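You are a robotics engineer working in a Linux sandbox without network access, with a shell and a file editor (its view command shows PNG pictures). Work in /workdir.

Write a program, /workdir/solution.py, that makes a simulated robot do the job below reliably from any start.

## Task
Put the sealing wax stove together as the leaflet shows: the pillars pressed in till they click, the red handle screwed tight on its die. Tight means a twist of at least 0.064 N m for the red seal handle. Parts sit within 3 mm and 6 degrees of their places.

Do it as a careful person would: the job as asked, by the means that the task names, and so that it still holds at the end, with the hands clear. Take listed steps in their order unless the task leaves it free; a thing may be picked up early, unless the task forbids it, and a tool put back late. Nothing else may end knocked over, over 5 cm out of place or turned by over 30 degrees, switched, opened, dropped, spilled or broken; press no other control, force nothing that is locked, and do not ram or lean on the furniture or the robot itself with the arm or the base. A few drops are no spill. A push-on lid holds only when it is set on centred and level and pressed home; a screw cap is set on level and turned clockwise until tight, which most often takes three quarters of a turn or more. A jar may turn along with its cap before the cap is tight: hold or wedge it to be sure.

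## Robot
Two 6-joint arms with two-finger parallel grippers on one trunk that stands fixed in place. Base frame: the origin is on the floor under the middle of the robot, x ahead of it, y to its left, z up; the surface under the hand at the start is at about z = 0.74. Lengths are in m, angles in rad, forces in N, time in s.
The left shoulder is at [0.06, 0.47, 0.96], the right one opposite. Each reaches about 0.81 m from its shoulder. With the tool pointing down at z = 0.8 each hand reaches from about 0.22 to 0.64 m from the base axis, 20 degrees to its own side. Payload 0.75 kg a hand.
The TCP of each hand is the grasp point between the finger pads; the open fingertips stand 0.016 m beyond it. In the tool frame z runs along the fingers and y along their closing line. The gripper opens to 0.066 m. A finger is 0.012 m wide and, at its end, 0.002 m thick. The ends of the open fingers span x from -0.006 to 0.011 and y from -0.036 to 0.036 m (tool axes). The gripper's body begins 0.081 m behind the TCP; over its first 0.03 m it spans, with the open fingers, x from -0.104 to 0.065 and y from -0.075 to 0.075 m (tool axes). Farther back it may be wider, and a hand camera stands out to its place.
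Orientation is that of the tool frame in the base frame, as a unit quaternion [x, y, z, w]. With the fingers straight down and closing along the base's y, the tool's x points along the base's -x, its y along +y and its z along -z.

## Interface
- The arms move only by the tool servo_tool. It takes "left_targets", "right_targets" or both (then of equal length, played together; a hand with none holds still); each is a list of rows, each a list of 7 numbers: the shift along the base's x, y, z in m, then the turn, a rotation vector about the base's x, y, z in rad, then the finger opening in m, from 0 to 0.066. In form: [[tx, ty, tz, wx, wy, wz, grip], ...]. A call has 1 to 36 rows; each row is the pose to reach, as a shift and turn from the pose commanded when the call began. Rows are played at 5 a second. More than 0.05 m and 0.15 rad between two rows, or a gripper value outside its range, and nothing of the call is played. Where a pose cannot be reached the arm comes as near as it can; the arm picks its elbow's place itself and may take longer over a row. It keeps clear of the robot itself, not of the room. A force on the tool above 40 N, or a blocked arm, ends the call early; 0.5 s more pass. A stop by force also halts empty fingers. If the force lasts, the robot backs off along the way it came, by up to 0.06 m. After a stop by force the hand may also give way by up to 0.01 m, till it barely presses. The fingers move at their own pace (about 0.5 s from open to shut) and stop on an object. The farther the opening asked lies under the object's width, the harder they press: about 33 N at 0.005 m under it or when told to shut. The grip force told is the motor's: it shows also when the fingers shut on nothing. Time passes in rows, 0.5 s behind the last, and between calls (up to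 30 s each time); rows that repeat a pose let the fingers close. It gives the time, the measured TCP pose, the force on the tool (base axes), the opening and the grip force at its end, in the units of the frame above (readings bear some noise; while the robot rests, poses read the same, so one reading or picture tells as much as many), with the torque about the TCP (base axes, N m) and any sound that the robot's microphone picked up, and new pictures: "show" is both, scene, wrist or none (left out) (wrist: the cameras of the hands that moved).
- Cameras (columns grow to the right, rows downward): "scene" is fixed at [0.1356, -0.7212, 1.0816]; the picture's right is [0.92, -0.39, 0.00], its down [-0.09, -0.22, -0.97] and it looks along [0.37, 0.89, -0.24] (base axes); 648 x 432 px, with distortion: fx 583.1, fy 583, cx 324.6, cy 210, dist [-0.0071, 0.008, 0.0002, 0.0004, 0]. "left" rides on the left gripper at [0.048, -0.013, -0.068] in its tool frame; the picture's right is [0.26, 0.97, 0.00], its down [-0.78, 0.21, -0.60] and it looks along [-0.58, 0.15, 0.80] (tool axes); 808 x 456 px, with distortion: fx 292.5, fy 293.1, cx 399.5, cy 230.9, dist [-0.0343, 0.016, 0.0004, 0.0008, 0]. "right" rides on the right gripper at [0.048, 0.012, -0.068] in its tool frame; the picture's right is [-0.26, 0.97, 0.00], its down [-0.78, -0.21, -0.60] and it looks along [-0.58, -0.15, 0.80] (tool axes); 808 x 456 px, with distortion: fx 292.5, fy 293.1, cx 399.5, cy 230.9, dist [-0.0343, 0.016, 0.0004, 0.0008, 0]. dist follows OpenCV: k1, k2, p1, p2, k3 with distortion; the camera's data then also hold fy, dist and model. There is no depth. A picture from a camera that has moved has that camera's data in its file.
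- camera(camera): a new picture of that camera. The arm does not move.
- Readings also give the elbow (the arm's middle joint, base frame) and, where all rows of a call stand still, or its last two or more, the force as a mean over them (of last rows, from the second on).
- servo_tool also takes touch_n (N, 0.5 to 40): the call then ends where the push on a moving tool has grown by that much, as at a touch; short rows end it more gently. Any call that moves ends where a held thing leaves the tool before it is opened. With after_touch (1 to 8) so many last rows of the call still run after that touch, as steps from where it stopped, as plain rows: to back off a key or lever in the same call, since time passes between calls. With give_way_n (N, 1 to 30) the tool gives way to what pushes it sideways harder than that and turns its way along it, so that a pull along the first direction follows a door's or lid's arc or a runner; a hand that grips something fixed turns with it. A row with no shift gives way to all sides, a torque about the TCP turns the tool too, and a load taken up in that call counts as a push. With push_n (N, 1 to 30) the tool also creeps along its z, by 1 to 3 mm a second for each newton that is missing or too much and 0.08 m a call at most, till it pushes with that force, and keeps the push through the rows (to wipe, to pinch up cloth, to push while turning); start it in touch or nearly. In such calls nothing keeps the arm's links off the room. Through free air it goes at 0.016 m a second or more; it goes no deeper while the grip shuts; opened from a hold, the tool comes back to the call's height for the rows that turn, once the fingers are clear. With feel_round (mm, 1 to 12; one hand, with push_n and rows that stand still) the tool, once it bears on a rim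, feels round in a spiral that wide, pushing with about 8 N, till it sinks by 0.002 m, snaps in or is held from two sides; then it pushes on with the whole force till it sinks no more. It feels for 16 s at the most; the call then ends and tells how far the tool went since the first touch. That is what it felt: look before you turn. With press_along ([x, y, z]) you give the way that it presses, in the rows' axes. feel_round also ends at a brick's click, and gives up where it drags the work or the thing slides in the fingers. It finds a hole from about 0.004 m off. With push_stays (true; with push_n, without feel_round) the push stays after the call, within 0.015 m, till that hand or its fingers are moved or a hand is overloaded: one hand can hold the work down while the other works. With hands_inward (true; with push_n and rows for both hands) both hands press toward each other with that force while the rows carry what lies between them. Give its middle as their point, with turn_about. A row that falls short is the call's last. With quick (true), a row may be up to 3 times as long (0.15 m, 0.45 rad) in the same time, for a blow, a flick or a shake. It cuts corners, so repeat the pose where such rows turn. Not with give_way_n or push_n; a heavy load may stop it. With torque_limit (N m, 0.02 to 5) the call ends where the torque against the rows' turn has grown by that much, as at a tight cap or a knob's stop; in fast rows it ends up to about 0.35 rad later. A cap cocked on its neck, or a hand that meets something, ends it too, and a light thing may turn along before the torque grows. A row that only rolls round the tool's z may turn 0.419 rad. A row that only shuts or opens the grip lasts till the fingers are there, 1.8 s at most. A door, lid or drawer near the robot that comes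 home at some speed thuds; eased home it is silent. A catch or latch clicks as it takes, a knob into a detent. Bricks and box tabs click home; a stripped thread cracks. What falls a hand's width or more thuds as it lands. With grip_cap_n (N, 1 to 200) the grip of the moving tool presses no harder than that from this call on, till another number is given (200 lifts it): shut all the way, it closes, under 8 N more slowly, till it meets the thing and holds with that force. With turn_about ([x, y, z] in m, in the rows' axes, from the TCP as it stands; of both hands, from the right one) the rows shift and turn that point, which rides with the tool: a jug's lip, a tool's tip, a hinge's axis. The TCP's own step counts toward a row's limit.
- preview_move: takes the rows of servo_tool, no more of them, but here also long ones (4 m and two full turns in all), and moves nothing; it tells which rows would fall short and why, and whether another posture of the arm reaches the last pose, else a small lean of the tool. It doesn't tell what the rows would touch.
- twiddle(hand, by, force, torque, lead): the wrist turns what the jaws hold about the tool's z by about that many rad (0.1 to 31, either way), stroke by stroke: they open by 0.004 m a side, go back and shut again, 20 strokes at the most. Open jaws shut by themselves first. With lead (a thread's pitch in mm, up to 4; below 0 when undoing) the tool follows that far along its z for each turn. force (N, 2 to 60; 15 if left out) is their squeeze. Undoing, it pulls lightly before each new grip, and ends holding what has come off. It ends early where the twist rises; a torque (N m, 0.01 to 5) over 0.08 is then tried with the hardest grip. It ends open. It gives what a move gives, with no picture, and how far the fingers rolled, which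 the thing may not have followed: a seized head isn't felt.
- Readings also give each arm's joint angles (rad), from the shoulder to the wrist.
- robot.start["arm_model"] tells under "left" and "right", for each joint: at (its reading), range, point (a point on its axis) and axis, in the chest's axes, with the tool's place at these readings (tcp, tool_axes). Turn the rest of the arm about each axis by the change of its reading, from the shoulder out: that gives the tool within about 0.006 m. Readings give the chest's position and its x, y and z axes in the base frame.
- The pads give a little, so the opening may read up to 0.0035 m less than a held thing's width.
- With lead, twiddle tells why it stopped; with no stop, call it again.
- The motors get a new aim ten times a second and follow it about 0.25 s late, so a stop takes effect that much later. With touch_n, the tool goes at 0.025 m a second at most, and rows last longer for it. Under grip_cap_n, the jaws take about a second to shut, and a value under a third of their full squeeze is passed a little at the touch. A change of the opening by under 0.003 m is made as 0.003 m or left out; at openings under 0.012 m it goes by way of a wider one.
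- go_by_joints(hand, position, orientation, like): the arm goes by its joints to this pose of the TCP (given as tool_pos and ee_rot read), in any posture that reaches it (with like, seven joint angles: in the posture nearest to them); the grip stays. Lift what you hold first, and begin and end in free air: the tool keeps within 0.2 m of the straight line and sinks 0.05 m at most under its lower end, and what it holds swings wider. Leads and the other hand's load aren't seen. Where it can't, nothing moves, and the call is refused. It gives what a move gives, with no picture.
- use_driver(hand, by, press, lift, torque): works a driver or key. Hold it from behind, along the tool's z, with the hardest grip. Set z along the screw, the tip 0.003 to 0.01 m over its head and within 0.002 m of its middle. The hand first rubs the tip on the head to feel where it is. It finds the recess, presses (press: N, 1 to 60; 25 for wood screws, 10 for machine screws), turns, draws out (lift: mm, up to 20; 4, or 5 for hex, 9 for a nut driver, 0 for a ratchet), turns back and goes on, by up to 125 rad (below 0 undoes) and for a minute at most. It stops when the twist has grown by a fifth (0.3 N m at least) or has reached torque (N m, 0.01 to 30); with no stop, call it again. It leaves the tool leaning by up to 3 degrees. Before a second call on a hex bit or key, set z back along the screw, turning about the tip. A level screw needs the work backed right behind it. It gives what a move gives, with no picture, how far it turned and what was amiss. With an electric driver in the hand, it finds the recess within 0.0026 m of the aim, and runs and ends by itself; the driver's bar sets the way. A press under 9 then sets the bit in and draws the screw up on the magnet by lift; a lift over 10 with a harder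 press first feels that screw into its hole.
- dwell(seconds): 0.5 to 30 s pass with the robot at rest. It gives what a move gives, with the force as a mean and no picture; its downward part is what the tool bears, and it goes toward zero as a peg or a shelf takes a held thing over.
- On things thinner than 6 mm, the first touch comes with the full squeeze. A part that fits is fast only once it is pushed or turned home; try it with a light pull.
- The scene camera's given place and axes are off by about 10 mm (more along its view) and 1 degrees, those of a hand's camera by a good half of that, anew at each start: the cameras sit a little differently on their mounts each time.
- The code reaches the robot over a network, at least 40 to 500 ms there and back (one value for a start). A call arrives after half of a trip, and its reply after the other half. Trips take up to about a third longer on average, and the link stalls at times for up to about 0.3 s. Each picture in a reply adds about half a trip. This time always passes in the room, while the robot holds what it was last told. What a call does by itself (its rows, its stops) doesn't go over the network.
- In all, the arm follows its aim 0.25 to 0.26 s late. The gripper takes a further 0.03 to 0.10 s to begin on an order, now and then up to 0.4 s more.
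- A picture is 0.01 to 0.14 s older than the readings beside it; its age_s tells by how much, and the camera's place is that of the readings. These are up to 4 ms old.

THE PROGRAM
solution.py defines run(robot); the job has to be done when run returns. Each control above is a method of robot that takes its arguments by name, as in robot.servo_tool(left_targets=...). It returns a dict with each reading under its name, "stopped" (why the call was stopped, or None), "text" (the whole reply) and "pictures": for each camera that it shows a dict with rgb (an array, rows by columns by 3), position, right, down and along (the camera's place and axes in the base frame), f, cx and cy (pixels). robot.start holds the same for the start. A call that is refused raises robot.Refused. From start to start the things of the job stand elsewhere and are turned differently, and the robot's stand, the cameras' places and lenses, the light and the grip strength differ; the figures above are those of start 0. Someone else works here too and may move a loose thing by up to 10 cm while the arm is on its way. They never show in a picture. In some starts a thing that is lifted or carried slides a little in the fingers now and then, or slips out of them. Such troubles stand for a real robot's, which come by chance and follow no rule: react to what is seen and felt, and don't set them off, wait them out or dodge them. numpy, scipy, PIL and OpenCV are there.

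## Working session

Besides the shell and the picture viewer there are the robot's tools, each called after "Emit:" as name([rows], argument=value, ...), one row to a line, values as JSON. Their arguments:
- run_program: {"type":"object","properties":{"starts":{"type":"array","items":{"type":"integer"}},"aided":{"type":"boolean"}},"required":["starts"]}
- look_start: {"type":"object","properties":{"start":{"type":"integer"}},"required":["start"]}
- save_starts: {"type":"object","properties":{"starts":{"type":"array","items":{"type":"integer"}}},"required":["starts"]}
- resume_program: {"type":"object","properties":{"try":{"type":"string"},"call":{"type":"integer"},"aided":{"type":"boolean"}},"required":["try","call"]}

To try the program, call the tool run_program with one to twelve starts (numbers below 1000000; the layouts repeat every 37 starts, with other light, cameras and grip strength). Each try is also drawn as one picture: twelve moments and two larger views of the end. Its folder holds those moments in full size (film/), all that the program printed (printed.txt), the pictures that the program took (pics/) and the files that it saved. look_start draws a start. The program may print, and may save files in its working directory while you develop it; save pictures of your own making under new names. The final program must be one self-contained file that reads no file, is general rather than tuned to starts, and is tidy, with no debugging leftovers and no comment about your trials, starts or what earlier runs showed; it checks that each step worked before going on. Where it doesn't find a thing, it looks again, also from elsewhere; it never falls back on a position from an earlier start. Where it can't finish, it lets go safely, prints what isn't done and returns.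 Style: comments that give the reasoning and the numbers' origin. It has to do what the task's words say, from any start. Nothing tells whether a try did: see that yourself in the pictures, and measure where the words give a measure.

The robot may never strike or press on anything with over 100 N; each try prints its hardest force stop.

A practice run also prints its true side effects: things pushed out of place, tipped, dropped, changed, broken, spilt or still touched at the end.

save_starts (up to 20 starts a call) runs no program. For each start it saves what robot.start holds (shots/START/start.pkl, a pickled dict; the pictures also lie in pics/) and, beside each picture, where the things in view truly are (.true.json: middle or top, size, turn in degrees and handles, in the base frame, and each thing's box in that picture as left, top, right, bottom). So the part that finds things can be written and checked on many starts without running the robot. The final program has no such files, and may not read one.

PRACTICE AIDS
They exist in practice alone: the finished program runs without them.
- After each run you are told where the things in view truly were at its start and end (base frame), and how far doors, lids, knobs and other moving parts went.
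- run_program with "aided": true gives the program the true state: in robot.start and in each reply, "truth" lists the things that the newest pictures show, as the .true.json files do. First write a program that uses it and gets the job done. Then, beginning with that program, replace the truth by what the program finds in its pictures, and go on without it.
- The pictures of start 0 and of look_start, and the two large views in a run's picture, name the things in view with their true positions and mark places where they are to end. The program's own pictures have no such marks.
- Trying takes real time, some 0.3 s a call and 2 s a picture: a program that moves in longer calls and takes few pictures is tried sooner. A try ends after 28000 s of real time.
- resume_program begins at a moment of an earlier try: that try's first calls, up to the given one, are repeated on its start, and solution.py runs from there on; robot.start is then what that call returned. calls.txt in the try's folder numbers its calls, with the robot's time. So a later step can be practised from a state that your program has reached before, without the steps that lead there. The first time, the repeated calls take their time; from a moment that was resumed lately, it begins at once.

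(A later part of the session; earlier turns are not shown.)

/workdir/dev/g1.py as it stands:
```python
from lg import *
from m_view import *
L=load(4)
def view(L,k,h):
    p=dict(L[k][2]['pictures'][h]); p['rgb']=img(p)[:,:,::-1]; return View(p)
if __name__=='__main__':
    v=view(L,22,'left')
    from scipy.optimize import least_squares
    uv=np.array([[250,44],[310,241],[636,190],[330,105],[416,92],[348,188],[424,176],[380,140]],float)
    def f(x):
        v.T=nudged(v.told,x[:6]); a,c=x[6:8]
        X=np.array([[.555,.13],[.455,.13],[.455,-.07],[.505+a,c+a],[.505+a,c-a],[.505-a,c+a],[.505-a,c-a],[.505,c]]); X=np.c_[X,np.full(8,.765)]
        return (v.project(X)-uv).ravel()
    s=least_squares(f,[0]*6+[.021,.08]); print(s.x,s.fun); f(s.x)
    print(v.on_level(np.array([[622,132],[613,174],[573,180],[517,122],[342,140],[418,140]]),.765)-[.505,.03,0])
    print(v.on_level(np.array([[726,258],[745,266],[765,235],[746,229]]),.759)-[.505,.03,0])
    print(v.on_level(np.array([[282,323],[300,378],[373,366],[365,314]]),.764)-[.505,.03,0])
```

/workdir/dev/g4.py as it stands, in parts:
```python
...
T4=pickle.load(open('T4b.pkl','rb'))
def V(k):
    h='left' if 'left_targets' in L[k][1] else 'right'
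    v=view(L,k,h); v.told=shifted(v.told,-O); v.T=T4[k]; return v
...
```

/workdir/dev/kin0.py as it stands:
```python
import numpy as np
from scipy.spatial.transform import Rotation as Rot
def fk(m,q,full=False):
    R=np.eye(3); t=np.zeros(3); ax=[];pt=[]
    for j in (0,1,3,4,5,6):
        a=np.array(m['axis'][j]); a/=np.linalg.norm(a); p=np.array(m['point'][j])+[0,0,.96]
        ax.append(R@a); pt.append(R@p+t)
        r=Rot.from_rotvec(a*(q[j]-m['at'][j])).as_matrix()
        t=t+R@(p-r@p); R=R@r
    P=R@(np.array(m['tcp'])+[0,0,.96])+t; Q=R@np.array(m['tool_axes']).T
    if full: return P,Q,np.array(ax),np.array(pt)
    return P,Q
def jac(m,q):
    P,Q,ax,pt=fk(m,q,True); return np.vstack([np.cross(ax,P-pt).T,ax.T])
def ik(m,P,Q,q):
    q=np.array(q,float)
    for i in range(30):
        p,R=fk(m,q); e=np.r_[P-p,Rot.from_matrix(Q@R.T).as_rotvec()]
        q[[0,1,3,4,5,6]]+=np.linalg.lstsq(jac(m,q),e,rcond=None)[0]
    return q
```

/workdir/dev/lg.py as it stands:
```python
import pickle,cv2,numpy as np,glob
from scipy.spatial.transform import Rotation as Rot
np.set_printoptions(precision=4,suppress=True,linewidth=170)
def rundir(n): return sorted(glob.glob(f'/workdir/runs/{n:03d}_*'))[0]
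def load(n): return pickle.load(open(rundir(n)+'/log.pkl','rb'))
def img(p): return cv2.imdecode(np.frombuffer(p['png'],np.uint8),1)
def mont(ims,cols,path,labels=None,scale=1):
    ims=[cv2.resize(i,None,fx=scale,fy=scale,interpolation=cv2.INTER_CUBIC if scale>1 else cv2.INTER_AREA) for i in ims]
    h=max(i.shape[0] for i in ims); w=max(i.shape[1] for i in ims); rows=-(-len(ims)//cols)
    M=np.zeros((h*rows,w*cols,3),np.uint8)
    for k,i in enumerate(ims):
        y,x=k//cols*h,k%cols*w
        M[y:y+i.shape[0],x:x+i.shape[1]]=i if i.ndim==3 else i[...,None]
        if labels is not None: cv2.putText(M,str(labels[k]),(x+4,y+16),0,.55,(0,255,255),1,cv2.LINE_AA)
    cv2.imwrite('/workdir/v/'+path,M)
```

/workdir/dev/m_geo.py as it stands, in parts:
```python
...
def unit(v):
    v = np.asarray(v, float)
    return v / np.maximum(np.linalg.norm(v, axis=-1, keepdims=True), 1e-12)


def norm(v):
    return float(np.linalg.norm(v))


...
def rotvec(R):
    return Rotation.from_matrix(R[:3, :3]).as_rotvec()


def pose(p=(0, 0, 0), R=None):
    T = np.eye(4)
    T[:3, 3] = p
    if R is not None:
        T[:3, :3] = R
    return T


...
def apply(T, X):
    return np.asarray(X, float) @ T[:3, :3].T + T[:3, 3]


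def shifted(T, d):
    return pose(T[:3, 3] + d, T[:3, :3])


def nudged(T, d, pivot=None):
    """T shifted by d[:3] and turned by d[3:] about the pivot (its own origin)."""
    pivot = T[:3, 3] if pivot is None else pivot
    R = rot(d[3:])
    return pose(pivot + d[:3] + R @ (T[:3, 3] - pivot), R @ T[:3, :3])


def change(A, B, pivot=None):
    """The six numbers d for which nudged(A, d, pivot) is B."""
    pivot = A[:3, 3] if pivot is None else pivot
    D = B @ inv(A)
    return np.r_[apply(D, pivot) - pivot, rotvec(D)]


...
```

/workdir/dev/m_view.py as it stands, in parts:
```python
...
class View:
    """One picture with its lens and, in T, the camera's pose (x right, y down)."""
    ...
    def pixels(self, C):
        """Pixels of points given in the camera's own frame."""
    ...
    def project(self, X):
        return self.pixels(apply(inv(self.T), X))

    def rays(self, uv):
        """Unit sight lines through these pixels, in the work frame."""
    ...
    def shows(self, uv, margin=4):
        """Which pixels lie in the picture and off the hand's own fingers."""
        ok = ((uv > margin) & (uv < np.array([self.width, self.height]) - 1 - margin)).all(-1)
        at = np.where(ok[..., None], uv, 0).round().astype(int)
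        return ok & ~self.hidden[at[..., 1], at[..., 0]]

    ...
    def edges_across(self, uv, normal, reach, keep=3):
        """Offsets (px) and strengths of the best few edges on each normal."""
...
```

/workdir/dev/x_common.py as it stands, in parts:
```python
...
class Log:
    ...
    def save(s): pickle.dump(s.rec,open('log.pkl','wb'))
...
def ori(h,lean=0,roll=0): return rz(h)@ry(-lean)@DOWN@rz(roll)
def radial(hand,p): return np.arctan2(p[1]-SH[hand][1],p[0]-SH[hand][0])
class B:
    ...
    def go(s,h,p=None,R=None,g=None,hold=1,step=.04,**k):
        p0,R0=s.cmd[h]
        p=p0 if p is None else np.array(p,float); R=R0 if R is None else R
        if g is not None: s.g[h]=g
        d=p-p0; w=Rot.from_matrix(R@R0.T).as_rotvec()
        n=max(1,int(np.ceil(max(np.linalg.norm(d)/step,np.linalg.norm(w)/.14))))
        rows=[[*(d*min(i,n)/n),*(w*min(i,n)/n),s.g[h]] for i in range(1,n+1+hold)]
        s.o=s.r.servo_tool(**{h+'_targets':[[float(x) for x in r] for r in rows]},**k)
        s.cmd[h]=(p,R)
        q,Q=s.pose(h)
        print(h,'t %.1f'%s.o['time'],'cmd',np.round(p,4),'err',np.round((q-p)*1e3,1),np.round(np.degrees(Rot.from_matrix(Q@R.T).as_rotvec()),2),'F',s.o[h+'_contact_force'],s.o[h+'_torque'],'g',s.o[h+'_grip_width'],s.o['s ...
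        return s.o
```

View /workdir/v/a.png

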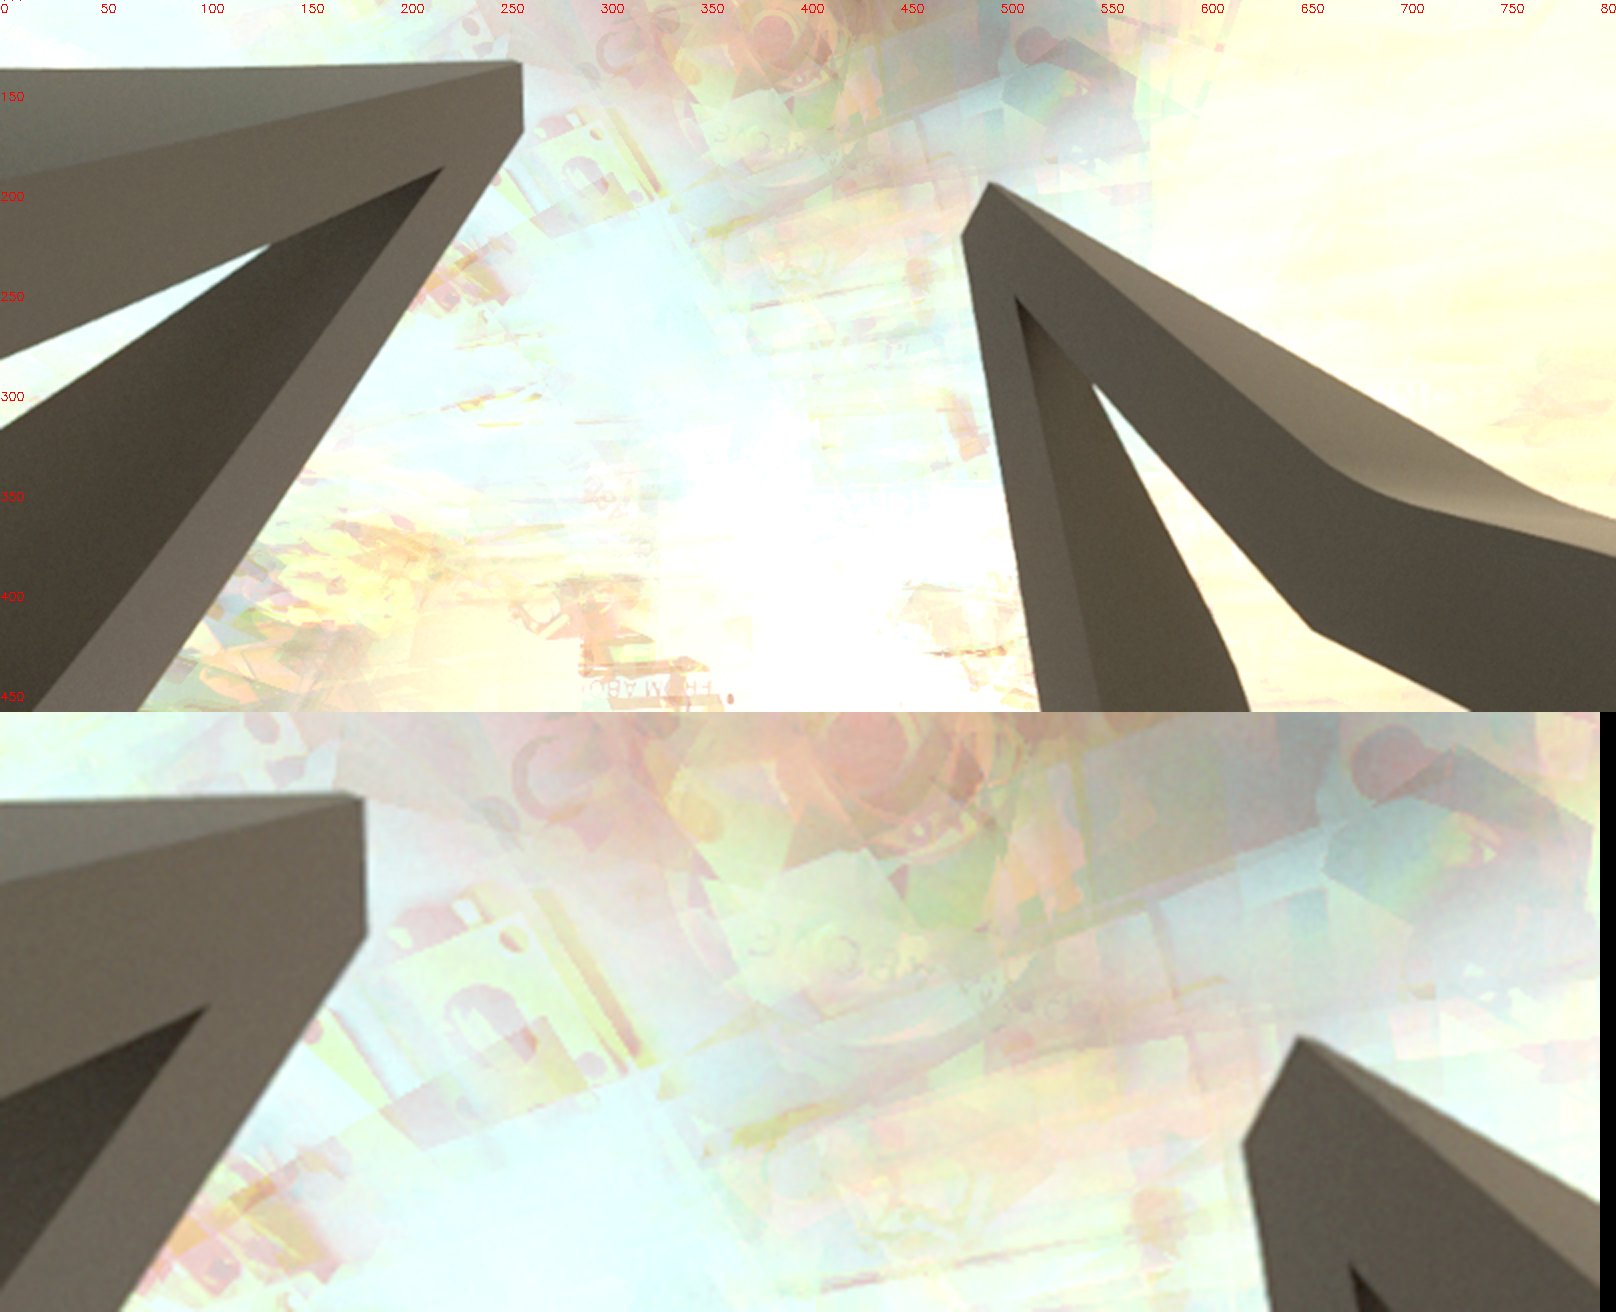

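```bash
cd /workdir/dev; cat > f1.py <<'E'
from g1 import *
from scipy.optimize import least_squares
def toolpose(o,h): return pose(o[h+'_tool_pos'],Rot.from_quat(o[h+'_ee_rot']).as_matrix())
# nominal mounts
S=[pickle.load(open(f'../shots/{i}/start.pkl','rb')) for i in list(range(39))+[74]]
NOM={}
for h in('left','right'):
    Xs=np.array([inv(toolpose(s,h))@View(s[h] if h in s else s['pictures'][h]).told for s in S])
    NOM[h]=pose(Xs[:,:3,3].mean(0),Rot.from_matrix(Xs[:,:3,:3]).mean().as_matrix())
    print(h,Xs[:,:3,3].mean(0)*1e3,Xs[:,:3,3].std(0)*1e3,rotvec(NOM[h]))
P0=dict(xa=6.,xb=-6.,zt=16.,t=1.5,xa2=12.,xb2=-12.,xo=12.,yo=20.,y2=0.,ya=0.)
def lines(P,w):
    g=type('G',(),P); out=[]
    for s in(-1,1):
        f=lambda x,y,z:np.array([x*MM,s*(y*MM+w/2),z*MM])
        out+=[(f(g.xa,g.ya,g.zt),f(g.xb,g.ya,g.zt),4,.15,.85),(f(g.xb,g.ya,g.zt),f(g.xb2,g.y2,-30),25,.04,1),(f(g.xa,g.t,g.zt),f(g.xo,g.yo,-20),25,.06,.9)]
    return out
def fs(v,P,w):
    X=[];T=[]
    for a,b,n,t0,t1 in lines(P,w):
        t=np.linspace(t0,t1,n*2)[:,None]; X.append(a+t*(b-a)); T.append(np.tile(unit(b-a),(n*2,1)))
    X=np.vstack(X);T=np.vstack(T); uv=v.project(X); t=unit(v.project(X+1e-4*T)-uv)
    return X,uv,np.c_[-t[:,1],t[:,0]]
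if __name__=='__main__':
    # hand-picked corners in run 4, left camera
    v=view(L,5,'left')
    obs=[(.0657,-1,'A',260.3,131.8),(.0657,-1,'B',261.8,166),(.0657,1,'A',494.3,191),(.0657,1,'B',480.7,218),(.03,-1,'A',328,147),(.03,1,'A',436,176),(.0122,-1,'A',361,157),(.0122,1,'A',405,168.5)]
    ln=[(-1,1,68,455),(1,1,521,455),(-1,2,0,134.5),(1,2,700,313)]
    def f(x):
        v.T=nudged(NOM['left'],np.r_[x[:3]*MM,x[3:6]*DEG]); P=dict(P0); P.update(xa=x[6],xb=x[7],xb2=x[8],xo=x[9],yo=x[10]); r=[]
        for w,s,n,a,b in obs: r+=list(v.project(np.array([P['xa' if n=='A' else 'xb']*MM,s*w/2,.016]))-[a,b])
        for s,k,a,b in ln:
            A,B=lines(P,.0657)[(s>0)*3+k][:2]; r.append(unit(np.cross(A-v.eye,B-v.eye))@v.rays([a,b])*292)
        return np.r_[r,x[:3]/3,x[3:6]/.35,(x[6]+x[7])/1,(x[9]-12)/10]
    s=least_squares(f,[0]*6+[6,-6,-12,12,20]); print(s.x,s.fun)
E
python3 f1.py
```

```text
left [ 47.5122 -12.5964 -67.4393] [0.3865 0.4047 0.1613] [-0.544  -0.4184  1.264 ]
right [ 47.3499  12.5972 -67.9501] [1.4889 1.1818 0.8046] [-0.4479 -0.5824  1.7596]
[ -9.534    9.0295   8.347    0.5782  -0.1213  -0.2621   5.2116  -4.6623 -13.4895   8.0686  30.2724] [ 0.0407 -0.4573 -1.1079 -0.2677 -0.4459 -0.1344 -1.0107  0.0734  0.8921  1.5618 -0.3438 -0.2217  0.6964 -0.1375  0.13   -0.5646  0.5151  0.5052  0.166   0.1547 -3.178
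  3.0098  2.7823  1.6521 -0.3467 -0.7488  0.5493 -0.3931]
```

```bash
cd /workdir/dev; cat > f2.py <<'E'
from f1 import *
P=dict(P0); P.update(xa=5.2,xb=-4.7,xb2=-13.5,xo=8,yo=30.3)
names=['xa','xb','xb2','xo','yo','y2','ya','t']
def coarse(v,w,nom):
    g=np.log(cv2.GaussianBlur(v.rgb,(0,0),1.5).max(2)+15)
    v.T=nom; X,uv,n=fs(v,P,w); X=X[::3]; n=n[::3]; uv=uv[::3]
    inside=np.repeat([v.project(np.array([0,s*(w/2+.006),-.003])) for s in(-1,1)],len(X)//2,0); n=n*np.sign(((uv-inside)*n).sum(1))[:,None]
    best=np.zeros(3)
    for span,st,d in((21,1.5,5),(2,.5,2)):
        a=np.arange(-span,span+.1,st)*MM; D=np.stack(np.meshgrid(a,a,a),-1).reshape(-1,3)+best
        q=v.pixels((X[None]-nom[:3,3]-D[:,None])@nom[:3,:3]).astype(np.float32); nn=n.astype(np.float32)*d
        r=lambda q:cv2.remap(g,q[...,0],q[...,1],cv2.INTER_LINEAR,borderMode=cv2.BORDER_REPLICATE)
        sc=np.clip(r(q+nn)-r(q-nn),-.6,.6).mean(1); best=D[sc.argmax()]
    return shifted(nom,best)
C=[]
for i,s in enumerate(S):
    for h in('left','right'):
        v=View(s[h] if h in s else s['pictures'][h]); nom=inv(toolpose(s,h))@v.told
        if norm(nom[:3,3]-NOM[h][:3,3])>1e-3: print('nominal',i,h,nom[:3,3]*1e3,rotvec(inv(NOM[h])@nom)/DEG,s[h+'_joint angles'])
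        C.append(dict(n=(i,h),nom=nom,v=[(v,s[h+'_grip_width'])]))
for h,ks in(('left',(5,1,2,3)),('right',(10,6,7,8))):
    C.append(dict(n=('r4',h),nom=NOM[h],v=[(view(L,k,h),L[k][2][h+'_grip_width']) for k in ks]))
for c in C: c['T']=coarse(*c['v'][0],c['nom'])
sig=np.diag(1/np.repeat([.006,.6*DEG],3)**2)*.09
for reach in(6,4,3,2,2,2,2):
    A=np.zeros((len(names),)*2); bb=np.zeros(len(names)); st=[]
    for c in C:
        Jc=[];Jg=[];R=[];W=[]
        for v,w_ in c['v']:
            v.T=c['T']; X,uv,n=fs(v,P,w_); off,s=v.edges_across(uv,n,reach)
            w=np.minimum(s/.4,1)*(s>.1)/(1+(off/(reach/3))**2)**2*v.shows(uv); j=w.argmax(1); R.append(off[np.arange(len(j)),j]); W.append(w.max(1)*.1)
            Jc.append(np.stack([((v.pixels(apply(inv(nudged(v.T,d)),X))-uv)*n).sum(1) for d in np.eye(6)*1e-5],1)/1e-5)
            Jg.append(np.stack([((fs(v,{**P,m:P[m]+.01},w_)[1]-uv)*n).sum(1)/.01 for m in names],1))
        Jc,Jg=np.vstack(Jc),np.vstack(Jg); r,w=np.hstack(R),np.hstack(W); c['q']=((w>.03).mean(),np.sqrt((w*r*r).sum()/w.sum()))
        Hc=Jc.T@(Jc*w[:,None])+sig; Hg=Jc.T@(Jg*w[:,None]); bc=Jc.T@(w*r)+sig@change(c['T'],c['nom']); Hi=np.linalg.inv(Hc)
        A+=Jg.T@(Jg*w[:,None])-Hg.T@Hi@Hg; bb+=Jg.T@(w*r)-Hg.T@Hi@bc; st.append((c,Hi,Hg,bc))
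    dg=np.linalg.solve(A+np.eye(len(names))*.1,bb)
    for n,d in zip(names,dg): P[n]+=d
    for c,Hi,Hg,bc in st: c['T']=nudged(c['T'],Hi@(bc-Hg@dg))
print({k:round(float(x),2) for k,x in P.items()})
D=np.array([change(c['nom'],c['T']) for c in C])/np.repeat([MM,DEG],3); Q=np.array([c['q'] for c in C])
print('q',np.sort(Q[:,0])[:8],np.median(Q,0),Q[:,1].max())
for k in(0,1): print(D[k::2].mean(0),D[k::2].std(0),np.abs(D[k::2]).max(0))
print(D[[4,5,-2,-1]],Q[-2:])
E
time python3 f2.py
```

```text
left [ 47.5122 -12.5964 -67.4393] [0.3865 0.4047 0.1613] [-0.544  -0.4184  1.264 ]
right [ 47.3499  12.5972 -67.9501] [1.4889 1.1818 0.8046] [-0.4479 -0.5824  1.7596]
nominal 0 right [ 45.7964  12.0891 -68.2363] [ 0.0129  0.1048 -0.0588] [1.114, 0.681, 0.0, 0.595, 0.002, 1.883, 1.11]
nominal 1 right [ 48.8267  13.8371 -68.2139] [-0.0478  0.1062  0.1291] [0.909, 0.302, 0.0, 1.251, 0.0, 1.606, 0.906]
nominal 2 right [ 48.419   10.7291 -68.3738] [-0.0068 -0.0538  0.0953] [0.972, 0.606, 0.0, 0.822, 0.002, 1.733, 0.965]
nominal 3 right [ 49.0109  11.9711 -68.2598] [-0.0673 -0.0051  0.1235] [0.925, 0.368, 0.0, 1.168, 0.002, 1.621, 0.92]
nominal 4 right [ 47.4795  10.5302 -67.9742] [-0.1784  0.1227  0.045 ] [1.063, 0.349, 0.0, 1.023, 0.0, 1.785, 1.058]
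nominal 5 right [ 49.1352  12.2356 -68.3821] [ 0.1511 -0.0515  0.071 ] [1.068, 0.393, 0.0, 0.946, 0.0, 1.82, 1.063]
nominal 6 right [ 46.9131  11.2242 -68.0958] [-0.0223 -0.0666  0.0126] [0.99, 0.668, 0.0, 0.904, 0.0, 1.588, 0.983]
nominal 7 right [ 46.3247  13.858  -68.1926] [ 0.0473 -0.0293  0.1018] [1.07, 0.365, 0.0, 1.141, 0.002, 1.649, 1.063]
nominal 8 right [ 46.1012  13.4546 -68.2067] [-0.0211  0.0251 -0.0934] [0.942, 0.456, 0.0, 1.129, 0.002, 1.574, 0.935]
nominal 9 right [ 45.7077  12.3154 -68.2232] [ 0.0128  0.0211 -0.0191] [0.958, 0.531, 0.0, 1.14, 0.002, 1.489, 0.953]
nominal 10 right [ 47.7119  11.429  -68.0906] [-0.0112 -0.0937  0.0218] [0.958, 0.532, 0.0, 0.956, 0.0, 1.672, 0.953]
nominal 11 right [ 48.2896  13.8359 -68.2147] [-0.0353  0.0191 -0.0025] [1.068, 0.368, 0.0, 1.016, 0.002, 1.773, 1.063]
nominal 12 right [ 47.4656  10.7324 -68.2719] [-0.017   0.0595  0.0027] [1.096, 0.536, 0.0, 0.853, 0.0, 1.768, 1.093]
nominal 13 right [ 47.2959  14.163  -68.1032] [ 0.0725 -0.0157 -0.0393] [0.962, 0.555, 0.0, 0.927, 0.002, 1.676, 0.956]
nominal 14 right [ 47.118   10.6856 -68.3094] [0.0484 0.0423 0.1486] [1.019, 0.848, 0.0, 0.574, 0.002, 1.738, 1.014]
nominal 15 right [ 43.0794  11.7748 -65.0166] [0.097  0.0263 0.072 ] [0.78, 0.407, 0.0, 1.34, 0.0, 1.412, 0.775]
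nominal 16 right [ 48.1493  14.5011 -68.1514] [-0.0084  0.0382 -0.0703] [1.07, 0.384, 0.0, 1.007, -0.002, 1.768, 1.065]
nominal 17 right [ 48.088   13.8743 -67.9875] [0.04   0.0318 0.0073] [0.899, 0.237, 0.0, 1.323, 0.0, 1.597, 0.894]
nominal 18 right [ 46.6948  13.9558 -67.9909] [ 0.0795 -0.1304 -0.1059] [1.059, 0.295, 0.0, 1.176, 0.0, 1.684, 1.052]
nominal 19 right [ 49.2062  13.2686 -68.5734] [ 0.004  -0.0066  0.0206] [0.983, 0.642, 0.0, 0.946, 0.002, 1.569, 0.976]
nominal 20 right [ 46.6865  14.2686 -68.0035] [ 0.0671  0.0105 -0.1418] [1.063, 0.328, 0.0, 1.178, 0.002, 1.651, 1.058]
nominal 21 right [ 48.5756  11.0021 -67.8957] [-0.0809  0.0558 -0.0221] [1.061, 0.309, 0.0, 1.182, 0.0, 1.669, 1.056]
nominal 22 right [ 48.9425  12.6091 -67.9378] [ 0.0567 -0.1306  0.0345] [1.077, 0.414, 0.0, 1.077, 0.003, 1.665, 1.07]
nominal 23 right [ 46.1077  12.3547 -68.1935] [0.0536 0.0076 0.0121] [0.902, 0.267, 0.0, 1.393, 0.002, 1.497, 0.897]
nominal 24 right [ 48.7842  12.168  -68.1637] [-0.0034 -0.0626 -0.0056] [0.965, 0.559, 0.0, 0.965, 0.002, 1.635, 0.958]
nominal 25 right [ 46.3904  11.1511 -67.9756] [-0.0206 -0.0382  0.0516] [1.087, 0.489, 0.0, 0.89, 0.003, 1.778, 1.08]
nominal 26 right [ 49.3699  12.5003 -68.3133] [ 0.045  -0.0152  0.0999] [1.021, 0.852, 0.0, 0.565, 0.0, 1.742, 1.014]
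nominal 27 right [ 49.203   13.198  -68.3286] [-0.1129 -0.0133 -0.0058] [1.007, 0.766, 0.0, 0.728, 0.0, 1.667, 1.002]
nominal 28 right [ 48.5138  11.394  -68.3067] [ 0.0334 -0.0737  0.0009] [0.974, 0.599, 0.0, 1.025, 0.002, 1.538, 0.969]
nominal 29 right [ 46.272   13.4594 -65.3331] [-0.0537 -0.0729  0.0414] [0.93, 0.403, 0.0, 1.126, 0.0, 1.632, 0.925]
nominal 30 right [ 46.0999  13.6176 -68.2374] [0.0309 0.0736 0.0093] [0.927, 0.38, 0.0, 1.257, 0.0, 1.522, 0.922]
nominal 31 right [ 45.9284  13.4253 -68.2372] [-0.0561 -0.0054  0.0116] [0.963, 0.552, 0.0, 0.963, 0.0, 1.646, 0.958]
nominal 32 right [ 48.9951  12.4021 -68.2156] [-0.0081  0.0663 -0.1607] [1.079, 0.447, 0.0, 0.888, 0.0, 1.826, 1.072]
nominal 33 right [ 48.7284  13.1381 -68.1051] [-0.0749  0.0276 -0.0542] [0.923, 0.363, 0.0, 1.234, 0.0, 1.562, 0.92]
nominal 34 right [ 46.0282  13.2196 -68.2147] [-0.0304 -0.0703 -0.0464] [1.079, 0.435, 0.0, 0.96, 0.0, 1.763, 1.072]
nominal 35 right [ 43.4998  12.8589 -65.1532] [ 0.014   0.0571 -0.1737] [0.983, 0.649, 0.0, 0.791, 0.002, 1.719, 0.976]
nominal 36 right [ 46.2619  11.6021 -68.142 ] [ 0.0422  0.0313 -0.1997] [1.07, 0.372, 0.0, 1.115, 0.002, 1.669, 1.063]
nominal 37 right [ 48.5617  14.0995 -68.1546] [-0.0217  0.0045 -0.0347] [1.014, 0.82, 0.0, 0.628, 0.002, 1.714, 1.011]
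nominal 38 right [ 47.6362  10.9353 -67.9853] [-0.0267  0.0665  0.1067] [0.923, 0.365, 0.0, 1.166, 0.0, 1.627, 0.918]
nominal 39 right [ 46.5975  14.0206 -68.2381] [-0.0033 -0.0631  0.0149] [0.995, 0.698, 0.0, 0.85, 0.002, 1.613, 0.99]Traceback (most recent call last):
  File "/workdir/dev/f2.py", line 31, in <module>
    w=np.minimum(s/.4,1)*(s>.1)/(1+(off/(reach/3))**2)**2*v.shows(uv); j=w.argmax(1); R.append(off[np.arange(len(j)),j]); W.append(w.max(1)*.1)
      ~~~~~~~~~~~~~~~~~~~~~~~~~~~~~~~~~~~~~~~~~~~~~~~~~~~^~~~~~~~~~~~
ValueError: operands could not be broadcast together with shapes (216,3) (216,) 

real	0m21.017s
user	0m16.155s
sys	0m4.342s
```

```bash
cd /workdir/dev; sed -i 's/\*v.shows(uv); j/*v.shows(uv)[:,None]; j/; /print(.nominal/d' f2.py; time python3 f2.py; python3 -c "
from f1 import *
for h in ('left','right'):
    X=np.array([change(NOM[h],inv(toolpose(o,h))@view(L,k,h).told) for k,(n,kw,o,t) in enumerate(L) if h in o.get('pictures',{})])/np.repeat([MM,DEG],3); print(X.mean(0),X.std(0))
" | tail -2
```

```text
left [ 47.5122 -12.5964 -67.4393] [0.3865 0.4047 0.1613] [-0.544  -0.4184  1.264 ]
right [ 47.3499  12.5972 -67.9501] [1.4889 1.1818 0.8046] [-0.4479 -0.5824  1.7596]
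{'xa': 7.47, 'xb': -2.17, 'zt': 16.0, 't': 2.27, 'xa2': 12.0, 'xb2': -18.66, 'xo': 14.85, 'yo': 17.48, 'y2': 4.37, 'ya': -0.17}
q [0.7361 0.7407 0.8796 0.9259 0.9259 0.9398 0.9398 0.9444] [0.9815 0.1007] 0.24423599174778682
[-1.7799  1.2225  1.2525 -0.1661 -0.0493 -0.1818] [4.1664 3.9104 6.085  0.3747 0.3516 0.3535] [15.3463  9.9291 15.1721  1.1339  0.7933  0.8897]
[ 1.8598  0.3521 -2.0088  0.0078  0.038   0.0867] [4.5277 4.3058 6.2141 0.2393 0.3378 0.3122] [10.6922  9.0561 15.3197  0.6004  0.7047  0.7237]
[[-6.3751  9.4299  8.2489  0.4751 -0.6126 -0.3828]
 [ 0.6317  1.5825 -3.1904  0.0461  0.6116 -0.2942]
 [-6.5733  8.8087  8.6367  0.4408 -0.5603 -0.202 ]
 [ 1.4265 -0.3817 -3.2616  0.0149  0.703  -0.1939]] [[0.9479 0.2442]
 [0.8796 0.227 ]]
[-0.1029 -0.4404  0.13   -0.0133 -0.0188  0.1214] [0.2226 0.3676 0.1337 0.0562 0.0518 0.0426]
[ 1.1564 -0.8283 -0.5561  0.0093 -0.0452  0.1013] [0.9089 1.0607 0.2454 0.0709 0.0439 0.0475]
real	0m23.335s
user	0m18.939s
sys	0m4.334s
```

```bash
cd /workdir/dev; cat > k1.py <<'E'
from g4 import *
from kin0 import *
from scipy.optimize import least_squares
def toolpose(o,h): return pose(o[h+'_tool_pos'],Rot.from_quat(o[h+'_ee_rot']).as_matrix())
M=L[0][2]['arm_model']; s=[0,1,3,4,5,6]
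NOM={'left':pose(np.array([47.5,-12.6,-67.44])*MM,rot([-0.544,-0.4184,1.264])),'right':pose(np.array([47.35,12.6,-67.95])*MM,rot([-0.4479,-0.5824,1.7596]))}
HE={'left':[-6.57,8.81,8.64,.44,-.56,-.2],'right':[1.43,-.38,-3.26,.01,.7,-.19]}
U=np.repeat([MM,DEG],3)
for h in('left','right'):
    X=nudged(NOM[h],np.array(HE[h])*U); qp=None; print(h)
    for k,(n,kw,o,t) in enumerate(L):
        q=np.array(o[h+'_joint angles'])
        if k in T4 and h+'_targets' in kw:
            Tt=shifted(T4[k]@inv(X),O); Tr=toolpose(o,h); qr=ik(M[h],Tr[:3,3],Tr[:3,:3],q); qt=ik(M[h],Tt[:3,3],Tt[:3,:3],q)
            told=change(NOM[h],inv(Tr)@view(L,k,h).told)/U
            print(k,'q',np.round(q[s],2),'dir',np.sign(np.round((q-qp)[s],2)).astype(int),'tool',np.round(change(Tr,Tt)/U,1),'dq',np.round((qt-qr)[s]*1e3).astype(int),'told',np.round(told[:3],1))
        qp=q
E
python3 k1.py
```

```text
left
12 q [ 0.47  0.11  1.8   0.01  1.24 -0.  ] dir [-1 -1  1  1 -1 -1] tool [-0.7  1.5  0.9 -0.2  0.9 -0.9] dq [ -8   3  -6  11  16 -27] told [-0.  -0.5  0.2]
13 q [ 0.48  0.36  1.73  0.01  1.06 -0.01] dir [ 1  1 -1  0 -1 -1] tool [-0.6  1.3  0.9 -0.2  0.9 -0.8] dq [ -7   2  -7  11  17 -26] told [-0.1 -0.6  0.3]
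14 q [ 0.56  0.43  1.73  0.01  0.98 -0.02] dir [ 1  1  0  0 -1  0] tool [-0.1  1.9  0.5 -0.1  0.9 -0.8] dq [ -8   3  -8  12  18 -29] told [-0.2 -0.7  0.1]
15 q [ 0.82  0.45  1.62  0.01  1.08 -0.01] dir [ 1  1 -1  0  1  0] tool [-0.   2.6  0.6  0.2  1.  -0.9] dq [ -9   2  -6  11  19 -29] told [-0.1 -1.   0.2]
16 q [ 0.82  0.55  1.66  0.01  0.93 -0.01] dir [ 0  1  1  0 -1  0] tool [ 0.4  2.7  0.3  0.3  0.8 -0.8] dq [ -8   2  -5   9  16 -28] told [-0.2 -0.5  0.2]
17 q [ 0.73  0.7   1.06  0.01  1.22 -0.  ] dir [-1  1 -1  0  1  1] tool [-0.1  2.6 -0.3  0.2  0.8 -1. ] dq [ -7   3  -6  11  16 -26] told [-0.2 -0.4  0.3]
18 q [ 0.72  0.77  1.1   0.01  1.01 -0.01] dir [-1  1  1  0 -1  0] tool [-0.1  2.9 -0.6  0.3  0.8 -1. ] dq [ -7   3  -5  13  16 -29] told [ 0.2 -0.5  0.1]
19 q [ 0.72  0.82  1.14  0.01  0.91 -0.01] dir [ 0  1  1  0 -1  0] tool [ 0.3  2.4 -0.6  0.4  0.6 -0.9] dq [ -6   3  -7   9  15 -26] told [-0.3 -0.7  0.2]
20 q [ 0.72  0.79  1.1   0.01  1.03 -0.01] dir [ 0 -1 -1  0  1  0] tool [-0.   2.6 -0.4  0.2  0.6 -1. ] dq [ -7   1  -3  11  12 -28] told [-0.2 -0.2  0.1]
21 q [ 0.72  0.79  1.06  0.02  1.07 -1.4 ] dir [ 0  0 -1  1  1 -1] tool [ 1.3  3.1 -0.2  0.4  0.8 -0.9] dq [ -9   8 -16  10  25 -27] told [-0.4 -0.2 -0.1]
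22 q [ 0.72  0.79  1.05 -0.01  1.08 -2.79] dir [ 0  0 -1 -1  1 -1] tool [ 1.6  1.6  0.   0.6  0.7 -1. ] dq [ -6  14 -28   6  31 -25] told [ 0.1  0.6 -0. ]
23 q [ 0.72  0.76  1.32 -0.01  0.68 -2.79] dir [ 0 -1  1  0 -1  0] tool [ 1.8  2.  -0.6  0.8  0.5 -0.7] dq [ -5   9 -19   3  26 -20] told [-0.1  0.4  0.1]
24 q [ 0.78  0.74  1.18 -0.02  0.76 -2.78] dir [ 1 -1 -1 -1  1  1] tool [ 1.9  2.  -0.4  0.8  0.5 -0.7] dq [ -6   9 -21   7  28 -23] told [-0.3  0.3  0. ]
25 q [ 0.78  0.74  1.16  0.02  0.77 -1.43] dir [-1  0 -1  1  0  1] tool [ 1.8  3.  -1.   0.6  0.6 -0.9] dq [ -9   7 -14  13  23 -31] told [-0.5  0.   0. ]
26 q [ 0.78  0.74  1.19  0.02  0.73 -0.03] dir [ 0  0  1  0 -1  1] tool [ 0.6  2.8 -1.6  0.5  0.6 -0.9] dq [ -8   4  -5  17  15 -33] told [ 0.1 -0.5  0.4]
27 q [ 0.78  0.74  1.2  -0.02  0.72  1.42] dir [ 1 -1  1 -1 -1  1] tool [ 0.6  1.6 -1.1  0.6  0.4 -0.8] dq [ -5   6 -11  10  18 -25] told [ 0.5 -0.4  0. ]
29 q [ 0.62 -0.18  1.97  0.01  1.36 -0.  ] dir [-1 -1  1  1  1 -1] tool [-0.6  1.5  0.8  0.1  0.9 -1. ] dq [ -9   4  -7   9  17 -28] told [-0.3 -0.3 -0.1]
54 q [ 0.6   0.09  2.11  0.02  0.93 -0.02] dir [-1  1  1  0 -1 -1] tool [-0.1  1.8  0.6  0.   0.9 -0.8] dq [-10   3  -7  10  17 -29] told [-0.3 -0.5  0.2]
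55 q [ 0.6   0.23  2.17  0.02  0.73 -0.02] dir [ 0  1  1  0 -1  0] tool [-0.1  1.9  0.5  0.   0.8 -0.7] dq [ -9   2  -6  11  16 -30] told [-0.  -0.3  0.3]
56 q [ 0.59  0.05  2.08  0.02  1.03 -0.02] dir [ 0 -1 -1  0  1  0] tool [-0.4  1.7  0.7  0.   1.  -0.8] dq [ -9   4  -7   9  18 -28] told [-0.2 -0.6  0.1]
right
30 q [ 0.79  0.62  1.13  0.02  1.23 -0.01] dir [ 1  1 -1  0 -1 -1] tool [-0.8 -2.7 -0.8 -0.7  0.3  1.3] dq [ -2   1   0   0  12 -25] told [ 1.9 -0.4 -0.6]
31 q [ 0.79  0.74  1.16  0.03  0.89 -0.02] dir [ 0  1  1  0 -1 -1] tool [-0.  -3.2 -2.1 -0.7  0.1  1.3] dq [ -4   0   4   1   6 -28] told [ 1.3 -0.7 -0.7]
32 q [ 0.79  0.8   1.19  0.03  0.81 -0.03] dir [ 0  1  1  0 -1  0] tool [-0.2 -3.6 -2.1 -0.7  0.1  1.2] dq [ -5   0   5   2   6 -28] told [ 1.7 -0.9 -0.9]
33 q [ 0.8   0.76  1.17 -0.01  0.9   1.4 ] dir [ 1 -1 -1 -1  1  1] tool [-0.5 -2.2 -2.1 -0.9 -0.1  1.3] dq [ -1   2   2  -5   6 -23] told [-0.2 -1.8 -0.9]
34 q [ 0.8   0.76  1.14 -0.03  0.94  2.81] dir [ 1  0 -1 -1  1  1] tool [ 1.  -2.2 -1.3 -1.   0.2  1.1] dq [ -3   8 -13  -2  20 -24] told [-1.6  0.1 -1.2]
35 q [ 0.79  0.75  1.16  0.02  0.91 -0.02] dir [-1  0  1  1 -1 -1] tool [-0.4 -3.2 -2.  -0.7  0.1  1.3] dq [ -3  -1   7   0   4 -27] told [ 2.2 -0.7 -0.8]
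36 q [ 0.79  0.75  1.11  0.02  0.97 -1.41] dir [ 0  0 -1 -1  1 -1] tool [ 0.9 -3.7 -1.5 -0.8  0.3  1.4] dq [ -7   3  -4   4  15 -33] told [ 1.3  1.6 -1. ]
37 q [ 0.6   0.25  1.91  0.02  0.91 -0.03] dir [-1 -1  1  0 -1  1] tool [-0.6 -1.9  0.3 -0.4  0.6  1.2] dq [ -4   2  -5   2  17 -26] told [ 1.8 -0.9 -0.4]
38 q [ 0.6   0.36  1.99  0.02  0.7  -0.03] dir [ 0  1  1  1 -1  0] tool [-0.4 -2.3  0.1 -0.5  0.4  1.2] dq [ -4   1  -3  -2  15 -23] told [ 1.6 -0.7 -0.5]
40 q [ 0.6   0.38  1.96  0.03  0.74 -1.42] dir [-1  1 -1  1  1 -1] tool [ 0.7 -3.3  0.2 -0.3  0.7  1.2] dq [-10   3  -7   5  18 -34] told [ 1.9  1.6 -0.3]
41 q [ 0.59  0.25  1.93  0.02  0.91 -0.02] dir [ 0 -1 -1 -1  1  1] tool [-0.6 -2.   0.2 -0.3  0.7  1.2] dq [ -5   2  -5   3  16 -28] told [ 1.6 -1.3 -0.5]
42 q [ 0.94  0.74  1.07  0.02  1.26 -0.01] dir [ 1  1 -1  0  1  1] tool [-0.  -3.3 -1.2 -0.7  0.4  1.3] dq [ -4   1   1   0  12 -27] told [ 2.1 -0.7 -0.6]
43 q [ 0.94  0.82  1.15  0.02  1.09 -0.01] dir [ 0  1  1  0 -1  0] tool [ 0.2 -3.9 -1.7 -0.7  0.3  1.4] dq [ -4   1   4   0   9 -29] told [ 2.1 -0.4 -0.3]
44 q [ 0.94  0.82  1.16 -0.01  1.06  1.4 ] dir [ 1  0  1 -1 -1  1] tool [ 0.  -2.6 -1.4 -1.   0.3  1.3] dq [ -2   6  -8  -3  19 -24] told [ 0.3 -1.8 -0.6]
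45 q [ 0.94  0.85  1.11  0.02  1.14 -1.41] dir [-1  1 -1  1  1 -1] tool [ 1.6 -4.2 -1.5 -0.7  0.5  1.4] dq [ -7   5  -4   1  15 -33] told [ 0.9  1.6 -0.3]
46 q [ 0.94  0.76  1.08  0.02  1.25 -0.02] dir [ 0 -1 -1  0  1  1] tool [-0.1 -3.3 -1.4 -0.6  0.4  1.3] dq [ -4   2   1   1  11 -27] told [ 2.  -0.6 -0.4]
48 q [ 0.57  0.62  1.52  0.02  0.9  -0.02] dir [ 0  1  1  0 -1  0] tool [-0.6 -2.5 -0.1 -0.5  0.5  1.2] dq [ -3   1  -3  -2  14 -22] told [ 1.5 -1.1 -0.9]
50 q [ 0.57  0.64  1.51  0.02  0.94 -1.41] dir [-1  1 -1  1  1 -1] tool [ 0.4 -3.   0.  -0.3  0.6  1.4] dq [ -7   4  -7   3  17 -32] told [ 1.5  1.1 -0.6]
51 q [ 0.57  0.54  1.47  0.02  1.08 -0.02] dir [ 0 -1 -1  0  1  1] tool [-0.4 -2.   0.2 -0.4  0.6  1.2] dq [ -3   3  -6   0  16 -24] told [ 1.6 -1.  -0.4]
52 q [ 0.49  0.72  1.25  0.02  1.1  -0.02] dir [-1  1 -1  0  1  0] tool [-1.1 -2.  -0.  -0.3  0.5  1.3] dq [ -3   1  -1   1  12 -26] told [ 1.6 -1.3 -0.2]
53 q [ 0.72 -0.08  1.86  0.02  1.37 -0.02] dir [ 1 -1  1  0  1  0] tool [-0.8 -1.7  1.1 -0.3  0.7  1.4] dq [ -4   2  -6   3  17 -29] told [ 2.2 -1.1 -0.9]
```

```bash
cd /workdir/dev; cat > x2.py <<'E'
def run(robot):
    r=Log(robot); b=B(r)
    try: body(r,b)
    finally: r.save()
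def body(r,b):
    T={t['name']:t for t in r.start['truth']}
    bd=np.array(T['wax project board']['centre']); bd[2]=0
    base=bd+[.05,-.02,0]; D=np.radians; h='left'; m=r.start['arm_model'][h]; s=[0,1,3,4,5,6]
    b.go('right',[.3,-.25,1.0],ori(.5))
    p=base+[0,.05,.87]; R=ori(radial(h,p),D(20))
    o=b.o=r.go_by_joints(hand=h,position=list(p),orientation=list(Rot.from_matrix(R).as_quat())); b.cmd[h]=(p,R)
    print(o['text'][:600])
    q0=ik(m,p,R,o[h+'_joint angles'])
    def rep(tag):
        P,Q=b.pose(h); qr=ik(m,P,Q,q0); qc=ik(m,*b.cmd[h],q0)
        print('  >',tag,'t %.1f'%b.o['time'],'cmd',np.round((qc-q0)[s]*1e3).astype(int),'read',np.round((np.array(b.o[h+'_joint angles'])-q0)[s]*1e3).astype(int),'ik',np.round((qr-q0)[s]*1e3,0).astype(int),'F',b.o[h+'_contact_force'],b.o.get(h+'_mean force'))
    rep('start')
    for t in(1,3,8): b.o=r.dwell(seconds=t); rep('dwell')
    sg=np.array([1,1,0,-1,1,1,1.])
    for a in list(range(6,49,6))+list(range(42,-49,-6))+list(range(-42,1,6)):
        q=q0+sg*a*1e-3*np.array([.5,1,1,1,1,1,1]); b.go(h,*fk(m,q),hold=0); rep('stair')
    for t in(1,3): b.o=r.dwell(seconds=t); rep('dwell')
    # touch
    p=base+[-.02,.085,.80]; R=ori(radial(h,p),D(20))
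    b.go(h,p+[0,0,.05],R,g=0); b.go(h,p,R,hold=3); rep('over')
    o=b.go(h,p-[0,0,.05],step=.002,touch_n=3); print(o['text'])
    def raw(rows,**k):
        b.o=r.servo_tool(left_targets=rows,**k); o=b.o; print('raw',k,o['time'],o['left_tool_pos'],o['left_ee_rot'],o['left_contact_force'],o.get('left_mean force'),o['stopped']); return o
    raw([[0]*7]*3)
    for i in range(8): raw([[0,0,.004,0,0,0,0]])
    for i in range(14): raw([[0,0,-.004,0,0,0,0]]*3)
    raw([[0,0,.025,0,0,0,0]]*3)
    print(raw([[0]*7]*10,push_n=8,press_along=[0,0,-1])['text'])
    raw([[0]*7]*3)
    for i in range(8): raw([[0,0,.004,0,0,0,0]])
    print(r.preview_move(left_targets=[[0,0,.004,0,0,0,0]])['text'])
    print(r.preview_move(left_targets=[[0.3,0,.004,0,0,0,0]])['text'])
    raw([[0,0,.04,0,0,0,0],[0,0,.08,0,0,0,0]])
E
cat x_common.py kin0.py x2.py > ../solution.py
```

```text
(no output)
```

Emit:
run_program(starts=[2], aided=true)

```text
start 2: the program ran to its end; ended at 106 s after 79 calls; force stops 0; side effects: none; picture: runs/005_start2/film.png
truly, at the start (base frame, m): tea light middle [0.334, 0.283, 0.757], turned -111.0 degrees; copper hob plate middle [0.365, 0.14, 0.761], turned -90.0 degrees; wax melting spoon middle [0.387, -0.244, 0.754], turned 64.0 degrees; square brass seal die middle [0.474, -0.199, 0.76], turned -25.0 degrees; brass pillar middle [0.425, 0.24, 0.78], turned 90.0 degrees; brass pillar middle [0.425, 0.3, 0.78], turned 90.0 degrees; brass pillar middle [0.495, 0.24, 0.78], turned 90.0 degrees; brass pillar middle [0.495, 0.3, 0.78], turned 90.0 degrees; red seal handle middle [0.387, -0.019, 0.759], turned 67.0 degrees; wax project board middle [0.455, 0.05, 0.75], turned -90.0 degrees; walnut stove base middle [0.505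, 0.03, 0.784], turned -90.0 degrees
truly, at the end (base frame, m): tea light middle [0.334, 0.283, 0.757], turned -111.0 degrees; copper hob plate middle [0.365, 0.14, 0.761], turned -90.0 degrees; wax melting spoon middle [0.387, -0.244, 0.754], turned 64.0 degrees; square brass seal die middle [0.474, -0.199, 0.76], turned -25.0 degrees; brass pillar middle [0.425, 0.24, 0.78], turned 90.0 degrees; brass pillar middle [0.425, 0.3, 0.78], turned 90.0 degrees; brass pillar middle [0.495, 0.24, 0.78], turned 90.0 degrees; brass pillar middle [0.495, 0.3, 0.78], turned 90.0 degrees; red seal handle middle [0.387, -0.018, 0.759], turned 74.0 degrees; wax project board middle [0.455, 0.05, 0.75], turned -90.0 degrees; walnut stove base middle [0.505, 0.03, 0.784], turned -90.0 degrees; wax stove leaflet middle [0.765, 0.159, 0.873], turned -97.0 degrees
9 [0.4893, 0.1121, 0.7844] [0.336, 0.924, -0.062, 0.174] [-9.7, 7.6, 17.7] [-8.99, 7.46, 18.08] None
raw {} 91.3 [0.4912, 0.1109, 0.7842] [0.336, 0.923, -0.064, 0.178] [-11.7, 9.5, 22.1] [-11.58, 9.84, 21.58] None
raw {} 92.6 [0.4863, 0.1146, 0.7846] [0.337, 0.926, -0.059, 0.162] [6.2, -6.3, -1.3] [5.97, -4.78, -0.82] None
raw {'push_n': 8, 'press_along': [0, 0, -1]} 95.4 [0.4889, 0.1124, 0.7844] [0.336, 0.924, -0.061, 0.171] [-1.5, 1.7, 11.3] [0.04, -0.21, 8.46] None
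time: 95.4
left_tool_pos: [0.4889, 0.1124, 0.7844]
left_ee_rot: [0.336, 0.924, -0.061, 0.171]
left_contact_force: [-1.5, 1.7, 11.3]
left_mean force: [0.04, -0.21, 8.46]
left_torque: [0.25, 0.24, -0.03]
left_grip_width: 0.0
left_finger_force: 25.9
left_joint angles: [0.695, 0.723, 0.0, 1.471, 0.0, 0.583, -0.003]
left_elbow: [0.2468, 0.3139, 1.1459]
right_tool_pos: [0.2984, -0.2515, 1.0028]
right_ee_rot: [-0.246, 0.969, 0.007, -0.004]
right_contact_force: [-0.3, -0.2, -0.1]
right_mean force: [0.28, -0.14, 0.11]
right_torque: [-0.01, 0.05, 0.01]
right_grip_width: 0.0661
right_finger_force: 0.1
right_joint angles: [0.733, -0.099, 0.0, 1.876, 0.016, 1.363, 0.23]
right_elbow: [0.0821, -0.45, 1.2641]
left joints allow a turn about the tool's z of: [2.967, -2.967]
chest position: [-0.0002, -0.0001, 0.96]
chest axes: [[1.0, 0.0, 0.0002], [0.0, 1.0, 0.0], [-0.0002, 0.0, 1.0]]
raw {} 96.8 [0.4889, 0.1123, 0.7844] [0.336, 0.924, -0.063, 0.172] [-1.1, 0.4, 12.2] [-1.7, 0.96, 11.72] None
raw {} 97.7 [0.4889, 0.1123, 0.7845] [0.336, 0.924, -0.063, 0.171] [-0.8, 1.6, 6.8] None None
raw {} 98.7 [0.4884, 0.1128, 0.7845] [0.336, 0.924, -0.062, 0.17] [1.8, -1.9, 3.6] None None
raw {} 99.7 [0.487, 0.114, 0.7844] [0.337, 0.925, -0.06, 0.165] [0.2, -0.2, 1.2] None None
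raw {} 100.7 [0.4862, 0.115, 0.7845] [0.337, 0.926, -0.059, 0.162] [6.2, -4.5, -2.2] None None
raw {} 101.6 [0.4845, 0.1159, 0.7845] [0.337, 0.926, -0.057, 0.157] [6.8, -5.2, -4.4] None None
raw {} 102.6 [0.4835, 0.1171, 0.7844] [0.337, 0.927, -0.056, 0.154] [10.8, -9.1, -7.2] None None
raw {} 103.6 [0.4826, 0.1176, 0.7872] [0.338, 0.927, -0.055, 0.151] [8.0, -5.6, -7.8] None None
raw {} 104.5 [0.4822, 0.118, 0.7905] [0.337, 0.928, -0.055, 0.15] [5.8, -5.1, -6.8] None None
every row is in reach
left hand would fall short: row 1 (row 1: joint 2 at its end (1 is at the shoulder); short by 0.158 m and 0.0 rad; no clear posture reaches the last pose from here)
raw {} 106.2 [0.4822, 0.118, 0.8677] [0.338, 0.928, -0.054, 0.148] [0.8, -0.8, -6.4] None None
```

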